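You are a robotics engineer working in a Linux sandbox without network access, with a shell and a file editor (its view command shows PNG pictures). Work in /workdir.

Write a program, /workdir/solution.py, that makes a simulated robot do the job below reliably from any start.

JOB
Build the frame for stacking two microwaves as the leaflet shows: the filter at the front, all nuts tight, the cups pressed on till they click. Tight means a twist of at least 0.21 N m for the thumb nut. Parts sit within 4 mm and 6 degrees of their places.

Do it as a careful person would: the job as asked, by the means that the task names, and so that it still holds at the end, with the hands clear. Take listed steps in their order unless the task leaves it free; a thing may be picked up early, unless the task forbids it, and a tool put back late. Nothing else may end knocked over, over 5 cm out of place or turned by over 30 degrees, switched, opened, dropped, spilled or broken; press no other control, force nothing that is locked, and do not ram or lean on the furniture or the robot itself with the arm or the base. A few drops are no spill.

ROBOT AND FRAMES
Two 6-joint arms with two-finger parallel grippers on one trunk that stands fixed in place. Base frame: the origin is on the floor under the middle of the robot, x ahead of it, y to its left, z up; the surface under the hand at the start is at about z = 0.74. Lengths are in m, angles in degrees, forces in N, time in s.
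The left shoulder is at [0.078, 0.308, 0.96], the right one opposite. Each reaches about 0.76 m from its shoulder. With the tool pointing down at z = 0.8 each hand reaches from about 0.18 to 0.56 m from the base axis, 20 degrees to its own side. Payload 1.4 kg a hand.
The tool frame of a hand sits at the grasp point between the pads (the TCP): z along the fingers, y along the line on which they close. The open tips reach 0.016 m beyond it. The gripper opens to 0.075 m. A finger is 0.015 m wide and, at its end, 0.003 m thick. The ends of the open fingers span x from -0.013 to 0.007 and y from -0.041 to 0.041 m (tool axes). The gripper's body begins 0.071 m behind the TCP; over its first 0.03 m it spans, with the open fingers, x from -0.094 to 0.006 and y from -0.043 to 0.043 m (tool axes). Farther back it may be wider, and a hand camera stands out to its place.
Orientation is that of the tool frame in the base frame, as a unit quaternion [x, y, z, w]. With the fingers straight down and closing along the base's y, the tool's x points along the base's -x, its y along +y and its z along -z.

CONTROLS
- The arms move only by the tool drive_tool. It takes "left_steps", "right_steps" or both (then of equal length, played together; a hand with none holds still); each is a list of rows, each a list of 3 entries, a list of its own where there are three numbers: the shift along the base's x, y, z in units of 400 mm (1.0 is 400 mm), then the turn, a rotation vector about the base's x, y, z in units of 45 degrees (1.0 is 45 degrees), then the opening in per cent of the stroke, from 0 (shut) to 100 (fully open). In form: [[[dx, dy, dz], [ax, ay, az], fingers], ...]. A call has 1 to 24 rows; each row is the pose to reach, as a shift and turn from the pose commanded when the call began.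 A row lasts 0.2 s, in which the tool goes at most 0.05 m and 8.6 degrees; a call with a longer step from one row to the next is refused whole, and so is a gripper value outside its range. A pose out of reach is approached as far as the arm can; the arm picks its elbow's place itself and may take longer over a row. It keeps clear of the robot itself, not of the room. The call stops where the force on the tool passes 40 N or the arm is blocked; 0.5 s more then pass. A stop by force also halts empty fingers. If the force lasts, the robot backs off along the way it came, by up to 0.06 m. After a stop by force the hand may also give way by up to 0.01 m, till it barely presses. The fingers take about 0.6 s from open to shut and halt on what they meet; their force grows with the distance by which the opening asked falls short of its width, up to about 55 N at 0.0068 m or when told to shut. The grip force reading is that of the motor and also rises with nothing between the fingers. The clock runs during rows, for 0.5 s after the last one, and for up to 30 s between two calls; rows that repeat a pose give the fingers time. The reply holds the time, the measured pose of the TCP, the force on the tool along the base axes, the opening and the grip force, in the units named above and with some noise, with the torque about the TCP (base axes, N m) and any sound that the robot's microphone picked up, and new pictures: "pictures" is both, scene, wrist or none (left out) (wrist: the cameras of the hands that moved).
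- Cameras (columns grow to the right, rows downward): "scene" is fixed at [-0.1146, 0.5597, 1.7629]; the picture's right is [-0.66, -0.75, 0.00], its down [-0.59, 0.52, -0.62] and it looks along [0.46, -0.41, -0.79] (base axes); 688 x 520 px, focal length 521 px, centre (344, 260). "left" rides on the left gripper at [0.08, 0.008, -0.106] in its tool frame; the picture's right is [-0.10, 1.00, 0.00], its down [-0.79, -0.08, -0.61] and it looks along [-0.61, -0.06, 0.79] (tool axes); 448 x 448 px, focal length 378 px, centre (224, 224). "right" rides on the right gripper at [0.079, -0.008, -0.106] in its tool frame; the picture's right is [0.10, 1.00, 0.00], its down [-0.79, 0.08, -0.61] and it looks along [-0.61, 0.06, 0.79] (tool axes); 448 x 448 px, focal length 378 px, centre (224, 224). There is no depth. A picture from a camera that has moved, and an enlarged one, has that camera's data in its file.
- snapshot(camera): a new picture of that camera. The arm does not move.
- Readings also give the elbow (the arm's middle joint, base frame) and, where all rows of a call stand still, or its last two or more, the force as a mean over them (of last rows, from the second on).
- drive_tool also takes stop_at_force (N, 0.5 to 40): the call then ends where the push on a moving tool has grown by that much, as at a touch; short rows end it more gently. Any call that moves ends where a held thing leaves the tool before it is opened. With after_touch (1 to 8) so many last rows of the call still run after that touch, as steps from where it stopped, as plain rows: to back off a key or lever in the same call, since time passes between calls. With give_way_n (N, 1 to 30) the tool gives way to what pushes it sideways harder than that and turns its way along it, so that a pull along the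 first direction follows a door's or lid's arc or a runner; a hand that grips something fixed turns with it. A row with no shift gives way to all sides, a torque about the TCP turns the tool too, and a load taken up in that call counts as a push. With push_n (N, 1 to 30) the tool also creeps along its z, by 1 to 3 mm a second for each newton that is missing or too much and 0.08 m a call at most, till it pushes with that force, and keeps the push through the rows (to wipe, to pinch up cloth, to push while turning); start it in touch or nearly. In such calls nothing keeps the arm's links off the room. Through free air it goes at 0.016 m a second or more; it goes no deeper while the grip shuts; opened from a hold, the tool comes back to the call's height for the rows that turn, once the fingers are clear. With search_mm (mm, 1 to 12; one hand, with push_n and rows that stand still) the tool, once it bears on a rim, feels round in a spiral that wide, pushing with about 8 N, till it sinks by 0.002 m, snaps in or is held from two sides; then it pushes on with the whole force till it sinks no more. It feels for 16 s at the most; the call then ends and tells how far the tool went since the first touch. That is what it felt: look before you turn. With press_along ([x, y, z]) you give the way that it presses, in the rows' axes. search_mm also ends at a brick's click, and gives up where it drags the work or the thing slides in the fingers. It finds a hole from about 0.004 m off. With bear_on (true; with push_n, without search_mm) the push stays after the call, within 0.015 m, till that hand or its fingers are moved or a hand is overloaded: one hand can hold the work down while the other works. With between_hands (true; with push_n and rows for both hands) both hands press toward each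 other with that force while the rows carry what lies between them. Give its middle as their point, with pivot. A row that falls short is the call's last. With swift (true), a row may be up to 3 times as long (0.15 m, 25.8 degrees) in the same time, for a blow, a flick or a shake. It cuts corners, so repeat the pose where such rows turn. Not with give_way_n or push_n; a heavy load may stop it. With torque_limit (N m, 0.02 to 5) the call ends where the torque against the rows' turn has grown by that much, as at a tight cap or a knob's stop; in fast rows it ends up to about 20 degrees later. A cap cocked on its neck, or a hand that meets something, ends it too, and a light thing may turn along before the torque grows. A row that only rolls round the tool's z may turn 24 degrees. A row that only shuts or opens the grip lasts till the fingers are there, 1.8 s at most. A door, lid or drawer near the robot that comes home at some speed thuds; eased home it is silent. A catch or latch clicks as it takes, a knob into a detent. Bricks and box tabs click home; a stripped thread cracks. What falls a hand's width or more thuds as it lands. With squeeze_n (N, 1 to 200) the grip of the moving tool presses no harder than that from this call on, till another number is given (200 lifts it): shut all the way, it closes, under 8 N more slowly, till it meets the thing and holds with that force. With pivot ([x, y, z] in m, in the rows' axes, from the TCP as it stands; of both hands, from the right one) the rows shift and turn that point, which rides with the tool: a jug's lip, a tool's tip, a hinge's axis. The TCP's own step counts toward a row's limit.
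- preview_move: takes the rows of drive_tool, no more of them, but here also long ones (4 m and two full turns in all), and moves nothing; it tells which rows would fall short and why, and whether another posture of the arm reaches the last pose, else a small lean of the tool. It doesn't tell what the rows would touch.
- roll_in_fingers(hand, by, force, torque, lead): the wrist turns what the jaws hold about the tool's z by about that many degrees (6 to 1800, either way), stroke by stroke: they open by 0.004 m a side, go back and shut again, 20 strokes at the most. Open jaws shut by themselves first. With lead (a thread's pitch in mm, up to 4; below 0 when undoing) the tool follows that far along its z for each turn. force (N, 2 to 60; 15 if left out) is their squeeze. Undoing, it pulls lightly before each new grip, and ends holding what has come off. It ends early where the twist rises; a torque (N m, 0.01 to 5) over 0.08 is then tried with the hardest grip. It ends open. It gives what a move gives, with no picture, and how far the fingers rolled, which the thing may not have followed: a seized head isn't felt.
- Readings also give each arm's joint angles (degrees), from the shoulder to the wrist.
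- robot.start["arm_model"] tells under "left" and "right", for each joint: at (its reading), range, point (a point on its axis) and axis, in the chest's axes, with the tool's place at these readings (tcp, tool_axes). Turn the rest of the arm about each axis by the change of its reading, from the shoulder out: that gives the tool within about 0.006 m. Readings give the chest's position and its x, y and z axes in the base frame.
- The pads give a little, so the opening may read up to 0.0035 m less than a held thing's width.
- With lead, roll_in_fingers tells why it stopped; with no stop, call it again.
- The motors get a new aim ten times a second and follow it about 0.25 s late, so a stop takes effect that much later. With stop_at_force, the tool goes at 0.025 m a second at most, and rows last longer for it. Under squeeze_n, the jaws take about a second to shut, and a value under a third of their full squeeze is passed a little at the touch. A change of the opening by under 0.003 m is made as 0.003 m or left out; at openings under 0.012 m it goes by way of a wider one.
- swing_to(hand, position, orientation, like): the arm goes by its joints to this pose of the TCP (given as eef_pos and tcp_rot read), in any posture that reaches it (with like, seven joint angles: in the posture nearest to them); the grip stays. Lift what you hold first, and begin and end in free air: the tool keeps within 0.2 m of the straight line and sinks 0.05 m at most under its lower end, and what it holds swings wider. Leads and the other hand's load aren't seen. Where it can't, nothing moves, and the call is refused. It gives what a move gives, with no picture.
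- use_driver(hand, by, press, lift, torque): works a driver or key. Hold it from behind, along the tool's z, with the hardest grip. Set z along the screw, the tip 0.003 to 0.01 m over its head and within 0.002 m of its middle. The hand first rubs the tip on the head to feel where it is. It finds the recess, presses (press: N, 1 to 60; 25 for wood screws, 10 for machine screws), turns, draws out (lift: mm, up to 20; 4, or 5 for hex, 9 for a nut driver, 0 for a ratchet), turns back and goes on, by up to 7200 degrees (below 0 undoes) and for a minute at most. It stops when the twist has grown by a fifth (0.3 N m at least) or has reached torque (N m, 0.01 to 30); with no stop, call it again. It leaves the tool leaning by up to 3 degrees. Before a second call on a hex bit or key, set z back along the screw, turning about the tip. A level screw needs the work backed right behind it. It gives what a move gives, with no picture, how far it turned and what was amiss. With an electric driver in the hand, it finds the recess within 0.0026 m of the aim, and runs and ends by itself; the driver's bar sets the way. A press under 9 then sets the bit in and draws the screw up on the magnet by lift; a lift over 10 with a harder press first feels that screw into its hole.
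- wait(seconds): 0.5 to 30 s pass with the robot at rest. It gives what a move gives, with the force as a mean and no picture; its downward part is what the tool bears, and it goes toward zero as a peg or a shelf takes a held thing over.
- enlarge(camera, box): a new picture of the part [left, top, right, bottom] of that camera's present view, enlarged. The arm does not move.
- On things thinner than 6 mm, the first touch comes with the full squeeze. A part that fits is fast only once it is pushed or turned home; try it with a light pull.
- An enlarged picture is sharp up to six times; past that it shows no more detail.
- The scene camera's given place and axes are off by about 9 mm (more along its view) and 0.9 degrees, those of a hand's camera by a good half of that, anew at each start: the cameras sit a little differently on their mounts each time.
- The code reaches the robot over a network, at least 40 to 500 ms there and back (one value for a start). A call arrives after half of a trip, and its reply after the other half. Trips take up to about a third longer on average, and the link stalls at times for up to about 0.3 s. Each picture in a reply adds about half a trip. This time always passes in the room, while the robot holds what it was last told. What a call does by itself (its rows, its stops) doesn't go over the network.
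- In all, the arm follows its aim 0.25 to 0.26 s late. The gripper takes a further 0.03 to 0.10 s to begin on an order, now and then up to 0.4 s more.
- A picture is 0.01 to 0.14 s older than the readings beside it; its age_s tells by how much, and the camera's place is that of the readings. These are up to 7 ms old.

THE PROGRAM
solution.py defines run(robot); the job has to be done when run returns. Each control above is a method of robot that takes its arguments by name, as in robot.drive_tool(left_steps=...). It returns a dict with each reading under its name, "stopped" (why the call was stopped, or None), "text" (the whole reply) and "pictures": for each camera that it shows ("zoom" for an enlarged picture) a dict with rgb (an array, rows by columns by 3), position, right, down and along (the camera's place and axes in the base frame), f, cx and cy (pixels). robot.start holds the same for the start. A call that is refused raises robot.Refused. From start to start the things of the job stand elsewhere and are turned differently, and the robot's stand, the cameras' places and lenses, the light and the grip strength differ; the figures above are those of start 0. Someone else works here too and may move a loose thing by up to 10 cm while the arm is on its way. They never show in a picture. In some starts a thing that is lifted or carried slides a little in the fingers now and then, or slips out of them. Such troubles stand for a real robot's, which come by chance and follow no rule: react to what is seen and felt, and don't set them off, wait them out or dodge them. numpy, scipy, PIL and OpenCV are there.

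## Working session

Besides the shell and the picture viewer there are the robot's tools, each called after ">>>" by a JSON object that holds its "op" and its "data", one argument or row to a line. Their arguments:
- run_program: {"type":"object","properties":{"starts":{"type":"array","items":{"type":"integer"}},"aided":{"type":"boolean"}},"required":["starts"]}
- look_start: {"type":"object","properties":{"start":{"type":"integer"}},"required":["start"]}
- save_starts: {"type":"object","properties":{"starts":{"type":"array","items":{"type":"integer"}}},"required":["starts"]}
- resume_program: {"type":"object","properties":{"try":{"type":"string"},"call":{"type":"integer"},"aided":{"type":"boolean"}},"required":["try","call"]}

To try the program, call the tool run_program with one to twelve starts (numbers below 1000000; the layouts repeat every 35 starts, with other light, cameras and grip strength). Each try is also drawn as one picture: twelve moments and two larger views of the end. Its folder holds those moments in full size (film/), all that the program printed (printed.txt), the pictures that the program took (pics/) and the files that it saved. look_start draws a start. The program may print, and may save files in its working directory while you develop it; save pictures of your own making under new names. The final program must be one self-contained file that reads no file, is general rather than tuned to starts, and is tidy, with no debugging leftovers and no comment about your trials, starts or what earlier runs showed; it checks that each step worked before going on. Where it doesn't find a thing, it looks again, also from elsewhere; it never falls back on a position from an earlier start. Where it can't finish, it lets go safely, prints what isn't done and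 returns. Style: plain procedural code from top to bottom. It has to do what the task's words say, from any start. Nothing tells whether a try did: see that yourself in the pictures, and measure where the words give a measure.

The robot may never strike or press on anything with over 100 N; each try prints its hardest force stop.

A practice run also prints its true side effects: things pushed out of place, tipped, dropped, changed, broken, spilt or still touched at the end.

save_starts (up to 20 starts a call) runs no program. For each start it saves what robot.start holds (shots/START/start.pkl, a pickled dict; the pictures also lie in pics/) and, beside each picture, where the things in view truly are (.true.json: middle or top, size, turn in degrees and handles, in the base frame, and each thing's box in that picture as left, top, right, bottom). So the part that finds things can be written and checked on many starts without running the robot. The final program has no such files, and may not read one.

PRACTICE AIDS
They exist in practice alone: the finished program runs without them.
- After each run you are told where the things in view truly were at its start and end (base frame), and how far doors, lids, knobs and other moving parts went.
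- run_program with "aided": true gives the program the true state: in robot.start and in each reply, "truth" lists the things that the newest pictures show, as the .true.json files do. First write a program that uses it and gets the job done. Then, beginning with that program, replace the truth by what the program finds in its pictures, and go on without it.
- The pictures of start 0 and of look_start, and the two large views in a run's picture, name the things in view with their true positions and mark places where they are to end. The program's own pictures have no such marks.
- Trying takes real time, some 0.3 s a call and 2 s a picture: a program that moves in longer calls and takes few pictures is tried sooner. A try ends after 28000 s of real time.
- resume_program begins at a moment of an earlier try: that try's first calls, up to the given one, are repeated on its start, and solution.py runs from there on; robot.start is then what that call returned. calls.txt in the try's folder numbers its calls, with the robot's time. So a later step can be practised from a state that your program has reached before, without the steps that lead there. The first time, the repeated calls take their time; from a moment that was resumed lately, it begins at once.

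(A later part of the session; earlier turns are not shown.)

```bash
cd /workdir; wc -l solution.py; cmp solution.py /tmp/final057.py && echo same; python3 -c "import ast;ast.parse(open('solution.py').read());print('ok')"; grep -n "dbg\|open(" solution.py | head; nproc
```

```text
2746 solution.py
same
ok
2
```

>>> {"op": "run_program", "data": {
  "starts": [69,96,99,90],
  "aided": false
}}

```text
start 69: the program ran to its end; ended at 2444 s after 1124 calls; force stops 0; side effects: none; picture: runs/057_start69/film.png
truly, at the start (base frame, m): stacking plate middle [0.468, 0.064, 0.781], turned -90.0 degrees; air filter middle [0.265, 0.084, 0.772], turned -85.0 degrees; short vent panel middle [0.412, 0.454, 0.772], turned 1.0 degrees; top rail middle [0.422, 0.379, 0.768], turned -89.0 degrees; rear stop middle [0.565, 0.611, 0.772], turned 116.0 degrees; corner pillar middle [0.335, 0.707, 0.765], turned 102.0 degrees; corner pillar middle [0.677, 0.528, 0.765], turned -148.0 degrees; long vent panel middle [0.711, 0.029, 0.772], turned -97.0 degrees; short vent panel middle [0.576, -0.345, 0.772], turned -4.0 degrees; top rail middle [0.589, -0.271, 0.768], turned -94.0 degrees; rear stop middle [0.593, -0.53, 0.758], turned -111.0 degrees; corner pillar middle [0.609, -0.476, 0.765], turned 161.0 degrees; corner pillar middle [0.425, -0.603, 0.765], turned -31.0 degrees; thumb nut middle [0.348, 0.596, 0.756], turned 141.0 degrees; foot cup middle [0.487, 0.602, 0.757], turned -89.0 degrees; thumb nut middle [0.41, 0.604, 0.756], turned 41.0 degrees
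truly, at the end (base frame, m): stacking plate middle [0.468, 0.064, 0.781], turned -90.0 degrees; air filter middle [0.338, 0.062, 0.768], turned -90.0 degrees; top rail middle [0.482, 0.293, 0.802], turned -90.0 degrees; rear stop middle [0.685, 0.293, 0.819], turned 90.0 degrees; corner pillar middle [0.338, 0.293, 0.769], turned 91.0 degrees; long vent panel middle [0.598, 0.065, 0.768], turned -90.0 degrees; short vent panel middle [0.467, -0.167, 0.768], turned 0.0 degrees; top rail middle [0.482, -0.167, 0.802], turned -90.0 degrees; rear stop middle [0.685, -0.168, 0.819], turned 90.0 degrees; corner pillar middle [0.598, -0.167, 0.769], turned -179.0 degrees; corner pillar middle [0.337, -0.167, 0.769], turned -1.0 degrees; thumb nut middle [0.338, 0.294, 0.811], turned 118.0 degrees; foot cup middle [0.289, 0.293, 0.813], turned -77.0 degrees; thumb nut middle [0.598, 0.294, 0.811], turned -21.0 degrees; foot cup middle [0.649, 0.293, 0.813], turned -123.0 degrees; thumb nut middle [0.597, -0.166, 0.811], turned -123.0 degrees
Setback: a long vent does not go in.
Setback: a long vent does not go in.
Setback: a long vent does not go in.
The frame is built.

start 96: the program ran to its end; ended at 2118 s after 967 calls; force stops 0; side effects: none; picture: runs/057_start96/film.png
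truly, at the start (base frame, m): stacking plate middle [0.43, 0.018, 0.781], turned -90.0 degrees; air filter middle [0.207, -0.067, 0.772], turned -93.0 degrees; short vent panel middle [0.409, 0.404, 0.772], turned 1.0 degrees; top rail middle [0.419, 0.33, 0.768], turned -89.0 degrees; rear stop middle [0.755, 0.275, 0.764], turned 68.0 degrees; corner pillar middle [0.406, 0.649, 0.765], turned -46.0 degrees; corner pillar middle [0.621, 0.517, 0.765], turned 40.0 degrees; long vent panel middle [0.625, -0.015, 0.772], turned -90.0 degrees; short vent panel middle [0.505, -0.388, 0.772], turned -9.0 degrees; top rail middle [0.525, -0.315, 0.768], turned -99.0 degrees; rear stop middle [0.371, -0.557, 0.772], turned -80.0 degrees; corner pillar middle [0.322, -0.671, 0.765], turned 43.0 degrees; corner pillar middle [0.33, -0.487, 0.773], turned 143.0 degrees; thumb nut middle [0.236, 0.54, 0.753], turned 106.0 degrees; foot cup middle [0.428, 0.553, 0.757], turned -91.0 degrees; thumb nut middle [0.338, 0.551, 0.755], turned -91.0 degrees
truly, at the end (base frame, m): stacking plate middle [0.43, 0.018, 0.781], turned -90.0 degrees; air filter middle [0.299, 0.017, 0.768], turned -90.0 degrees; short vent panel middle [0.43, 0.248, 0.768], turned 1.0 degrees; top rail middle [0.442, 0.248, 0.802], turned -89.0 degrees; rear stop middle [0.645, 0.25, 0.819], turned 90.0 degrees; corner pillar middle [0.559, 0.249, 0.769], turned 0.0 degrees; long vent panel middle [0.56, 0.02, 0.768], turned -90.0 degrees; short vent panel middle [0.433, -0.213, 0.768], turned 0.0 degrees; top rail middle [0.446, -0.213, 0.802], turned -90.0 degrees; rear stop middle [0.649, -0.211, 0.819], turned -90.0 degrees; corner pillar middle [0.302, -0.214, 0.769], turned 1.0 degrees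; corner pillar middle [0.562, -0.211, 0.769], turned -179.0 degrees; thumb nut middle [0.558, 0.249, 0.811], turned 167.0 degrees; foot cup middle [0.609, 0.25, 0.813], turned -104.0 degrees; foot cup middle [0.613, -0.212, 0.813], turned -70.0 degrees; thumb nut middle [0.562, -0.211, 0.811], turned -131.0 degrees
Setback: a pillar is not where it was.
Setback: a filter slipped out of the fingers.
The frame is built.

start 99: the program ran to its end; ended at 2256 s after 1013 calls; force stops 1, the hardest at 40 N; side effects: none; picture: runs/057_start99/film.png
truly, at the start (base frame, m): stacking plate middle [0.443, 0.104, 0.781], turned -89.0 degrees; air filter middle [0.235, 0.095, 0.772], turned -94.0 degrees; short vent panel middle [0.438, 0.5, 0.772], turned 0.0 degrees; top rail middle [0.446, 0.425, 0.768], turned -90.0 degrees; rear stop middle [0.726, 0.431, 0.764], turned -166.0 degrees; corner pillar middle [0.235, 0.542, 0.765], turned 125.0 degrees; corner pillar middle [0.404, 0.76, 0.765], turned 3.0 degrees; long vent panel middle [0.65, 0.168, 0.772], turned -85.0 degrees; short vent panel middle [0.483, -0.303, 0.772], turned 5.0 degrees; top rail middle [0.485, -0.227, 0.768], turned -85.0 degrees; rear stop middle [0.24, -0.34, 0.764], turned 34.0 degrees; corner pillar middle [0.27, -0.516, 0.765], turned -36.0 degrees; corner pillar middle [0.436, -0.574, 0.765], turned -170.0 degrees; thumb nut middle [0.35, 0.638, 0.755], turned -92.0 degrees; foot cup middle [0.505, 0.636, 0.757], turned -92.0 degrees; thumb nut middle [0.415, 0.636, 0.755], turned -92.0 degrees
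truly, at the end (base frame, m): stacking plate middle [0.443, 0.104, 0.781], turned -89.0 degrees; air filter middle [0.313, 0.101, 0.768], turned -89.0 degrees; short vent panel middle [0.439, 0.333, 0.768], turned 1.0 degrees; top rail middle [0.454, 0.333, 0.802], turned -89.0 degrees; rear stop middle [0.657, 0.336, 0.819], turned 90.0 degrees; corner pillar middle [0.57, 0.336, 0.769], turned 91.0 degrees; corner pillar middle [0.31, 0.332, 0.769], turned 1.0 degrees; long vent panel middle [0.574, 0.107, 0.768], turned -89.0 degrees; short vent panel middle [0.447, -0.126, 0.768], turned 1.0 degrees; top rail middle [0.461, -0.126, 0.802], turned -89.0 degrees; rear stop middle [0.664, -0.122, 0.819], turned 91.0 degrees; corner pillar middle [0.316, -0.128, 0.769], turned -178.0 degrees; thumb nut middle [0.31, 0.332, 0.811], turned -129.0 degrees; foot cup middle [0.261, 0.331, 0.813], turned -45.0 degrees; thumb nut middle [0.57, 0.336, 0.811], turned -147.0 degrees; foot cup middle [0.621, 0.336, 0.813], turned -107.0 degrees
Setback: the hand is stopped at a nut.
Setback: the hand is stopped at a nut.
Setback: a cup slipped out of the fingers.
The frame is built.

start 90: the program ran to its end; ended at 2991 s after 1312 calls; force stops 0; side effects: none; picture: runs/057_start90/film.png
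truly, at the start (base frame, m): stacking plate middle [0.496, -0.061, 0.781], turned -87.0 degrees; air filter middle [0.268, -0.06, 0.772], turned -92.0 degrees; short vent panel middle [0.452, 0.354, 0.772], turned 0.0 degrees; top rail middle [0.46, 0.279, 0.768], turned -90.0 degrees; rear stop middle [0.498, 0.563, 0.764], turned -10.0 degrees; corner pillar middle [0.684, 0.405, 0.765], turned -34.0 degrees; corner pillar middle [0.272, 0.595, 0.765], turned -128.0 degrees; long vent panel middle [0.714, 0.069, 0.772], turned -90.0 degrees; short vent panel middle [0.407, -0.454, 0.772], turned -2.0 degrees; top rail middle [0.418, -0.379, 0.768], turned -92.0 degrees; rear stop middle [0.521, -0.686, 0.764], turned -11.0 degrees; corner pillar middle [0.279, -0.521, 0.765], turned -160.0 degrees; corner pillar middle [0.329, -0.713, 0.765], turned 151.0 degrees; thumb nut middle [0.32, 0.495, 0.756], turned -154.0 degrees; foot cup middle [0.486, 0.487, 0.757], turned -89.0 degrees; thumb nut middle [0.379, 0.481, 0.756], turned -121.0 degrees
truly, at the end (base frame, m): stacking plate middle [0.496, -0.061, 0.781], turned -87.0 degrees; air filter middle [0.366, -0.068, 0.768], turned -87.0 degrees; short vent panel middle [0.486, 0.17, 0.768], turned 3.0 degrees; top rail middle [0.5, 0.169, 0.802], turned -87.0 degrees; rear stop middle [0.703, 0.179, 0.819], turned -86.0 degrees; corner pillar middle [0.616, 0.176, 0.769], turned 2.0 degrees; long vent panel middle [0.627, -0.055, 0.768], turned -87.0 degrees; short vent panel middle [0.506, -0.291, 0.768], turned 3.0 degrees; top rail middle [0.522, -0.291, 0.802], turned -87.0 degrees; rear stop middle [0.724, -0.281, 0.819], turned 92.0 degrees; corner pillar middle [0.637, -0.285, 0.769], turned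 -177.0 degrees; corner pillar middle [0.377, -0.297, 0.769], turned -177.0 degrees; thumb nut middle [0.356, 0.163, 0.811], turned 161.0 degrees; foot cup middle [0.307, 0.16, 0.813], turned -92.0 degrees; thumb nut middle [0.615, 0.175, 0.811], turned -144.0 degrees; foot cup middle [0.666, 0.177, 0.813], turned -137.0 degrees
Setback: a pillar is not where it was.
Setback: a filter does not go in.
Setback: a filter does not go in.
Setback: a filter does not go in.
Setback: a filter does not go in.
Setback: a filter does not go in.
Setback: a filter does not go in.
Setback: a nut slipped out of the fingers.
The frame is built.
```

```bash
cd /workdir; cmp solution.py /tmp/final057.py && echo same; python3 - <<'E'
from PIL import Image
ims=[Image.open(f'runs/057_start{s}/film.png') for s in (69,96,99,90)]
print([i.size for i in ims])
E
for s in 69 96 99 90; do ls runs/057_start$s | tr '\n' ' '; echo; done
```

```text
same
[(1280, 1000), (1280, 1000), (1280, 1000), (1280, 1000)]
calls.txt film film.png pics printed.txt solution.py 
calls.txt film film.png pics printed.txt solution.py 
calls.txt film film.png pics printed.txt solution.py 
calls.txt film film.png pics printed.txt solution.py 
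```

View /workdir/runs/057_start69/film.png

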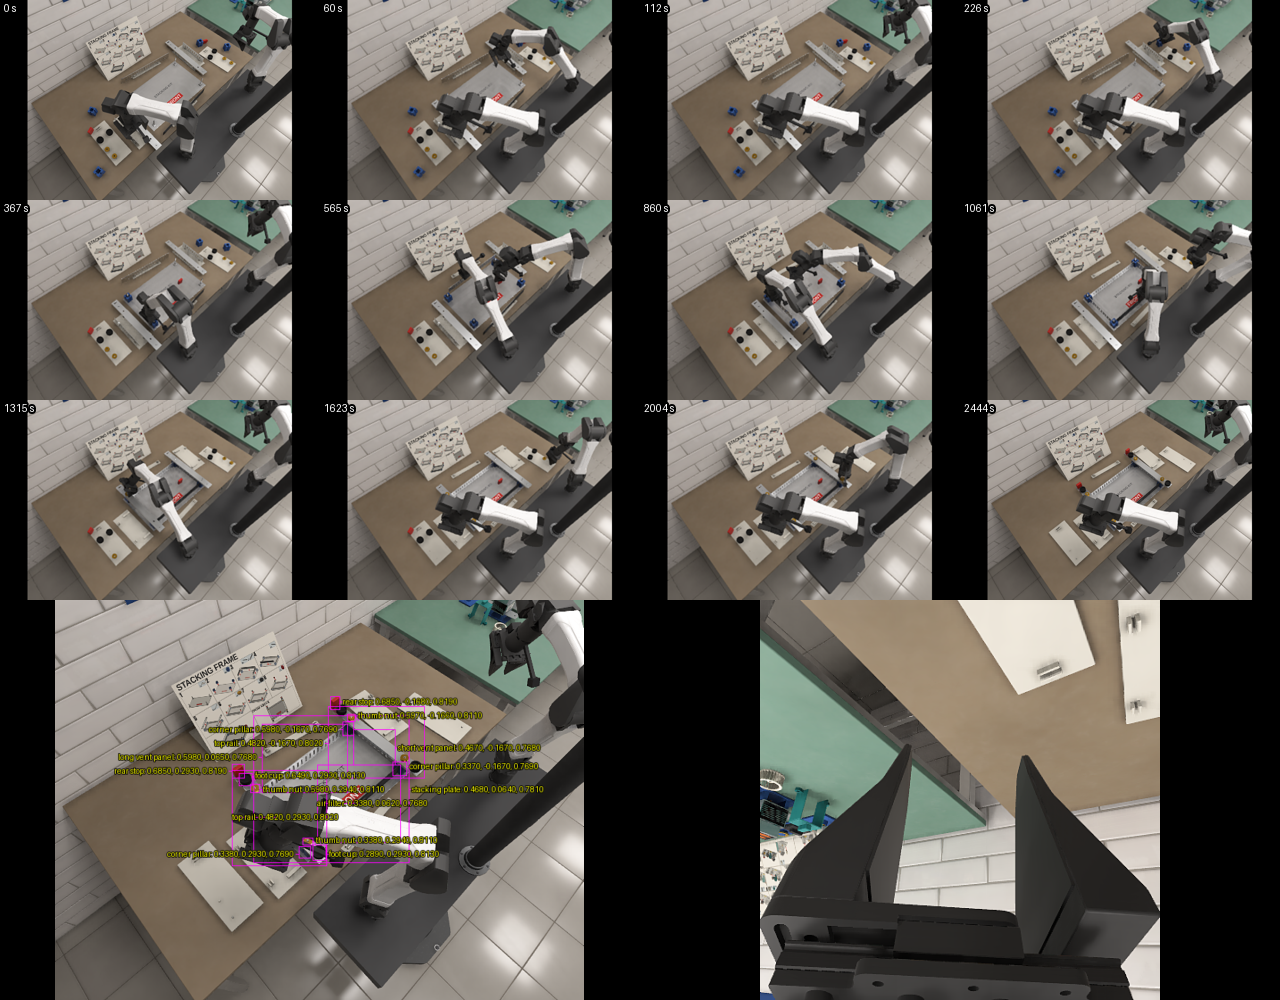

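View /workdir/runs/057_start96/film.png

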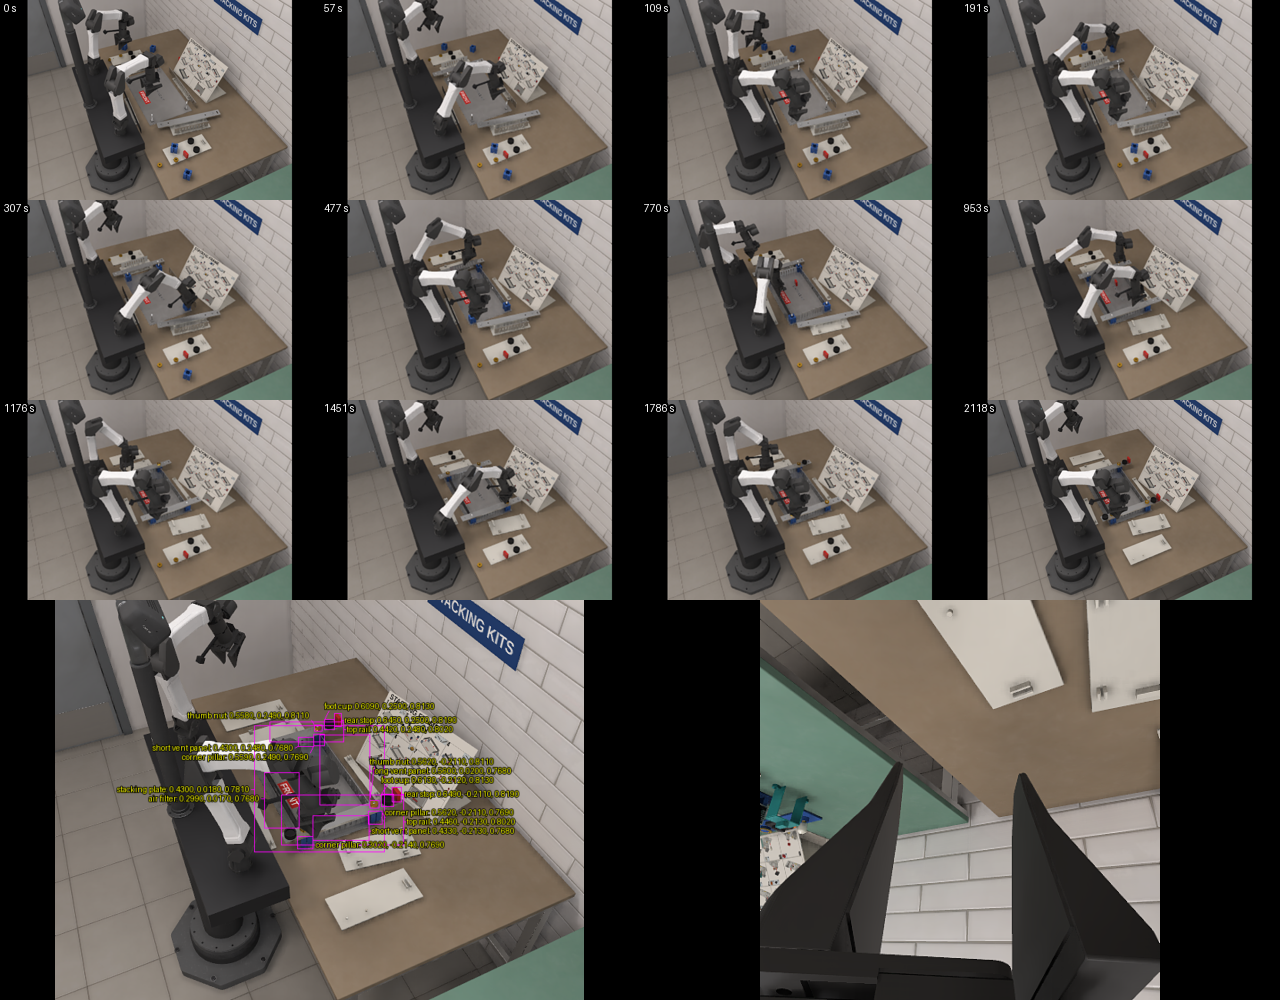

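View /workdir/runs/057_start99/film.png

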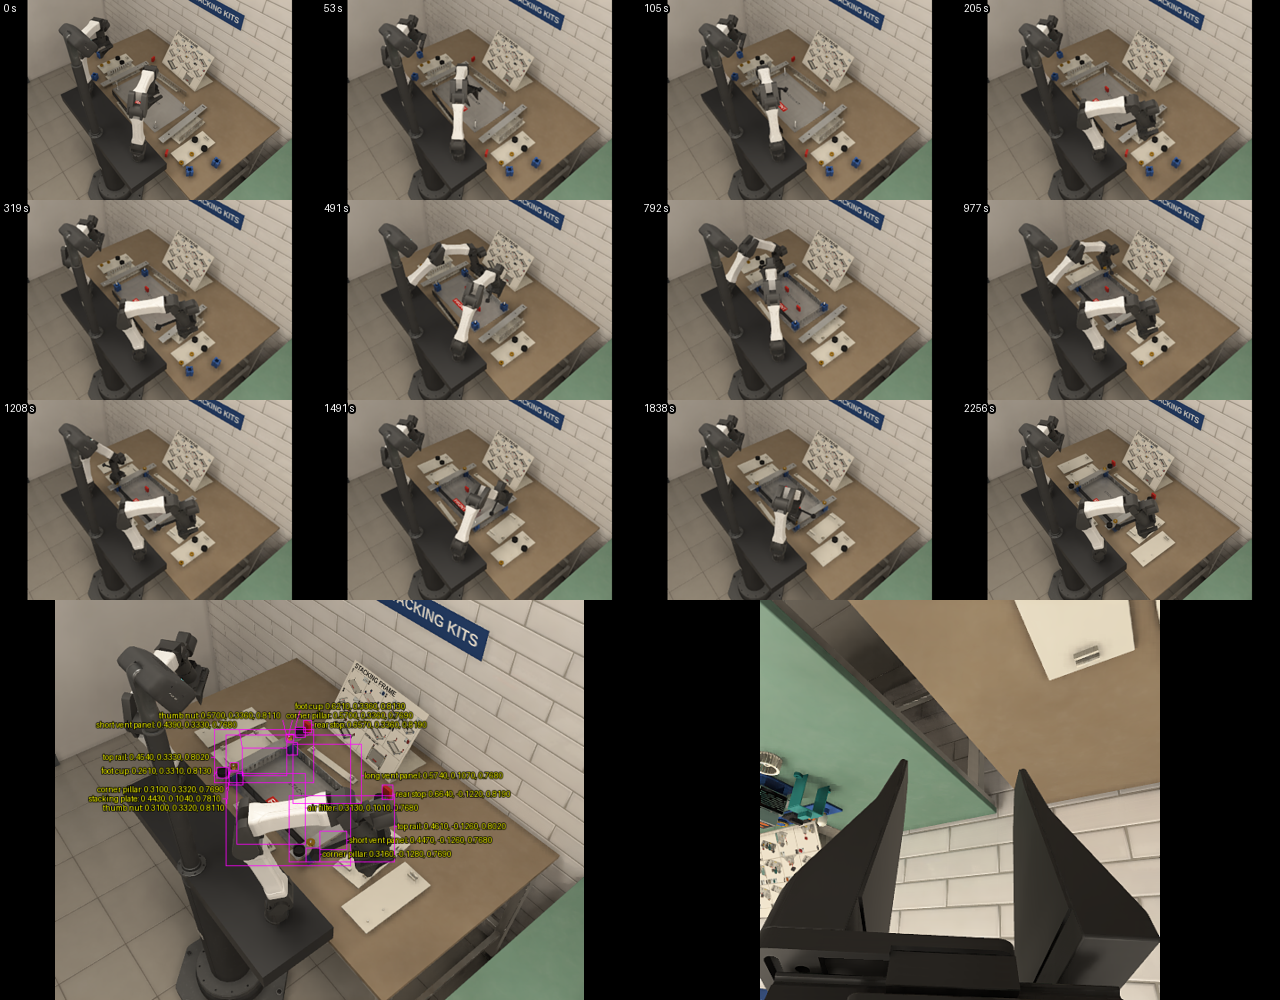

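View /workdir/runs/057_start90/film.png

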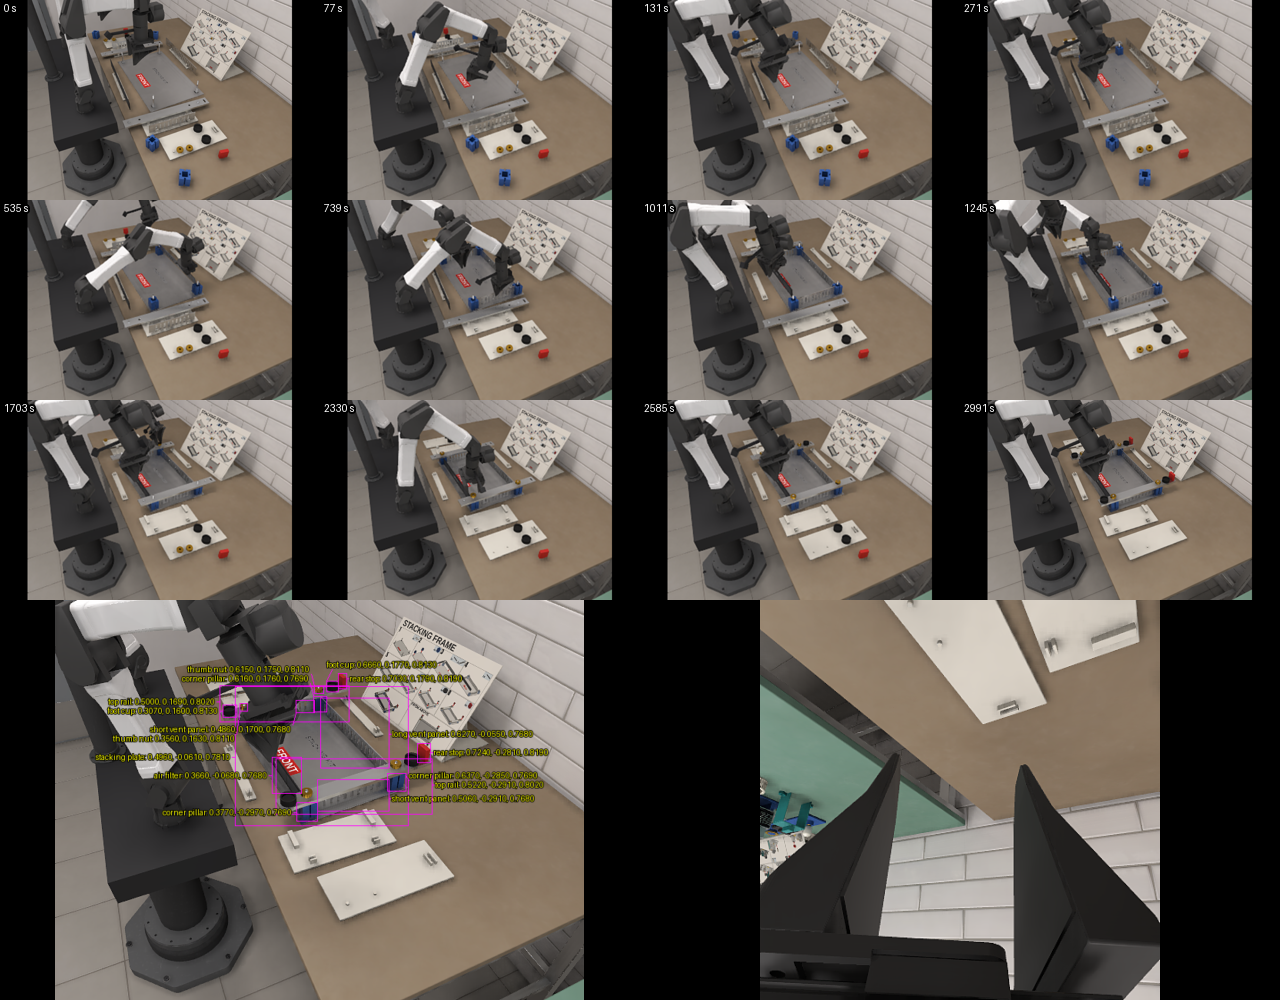

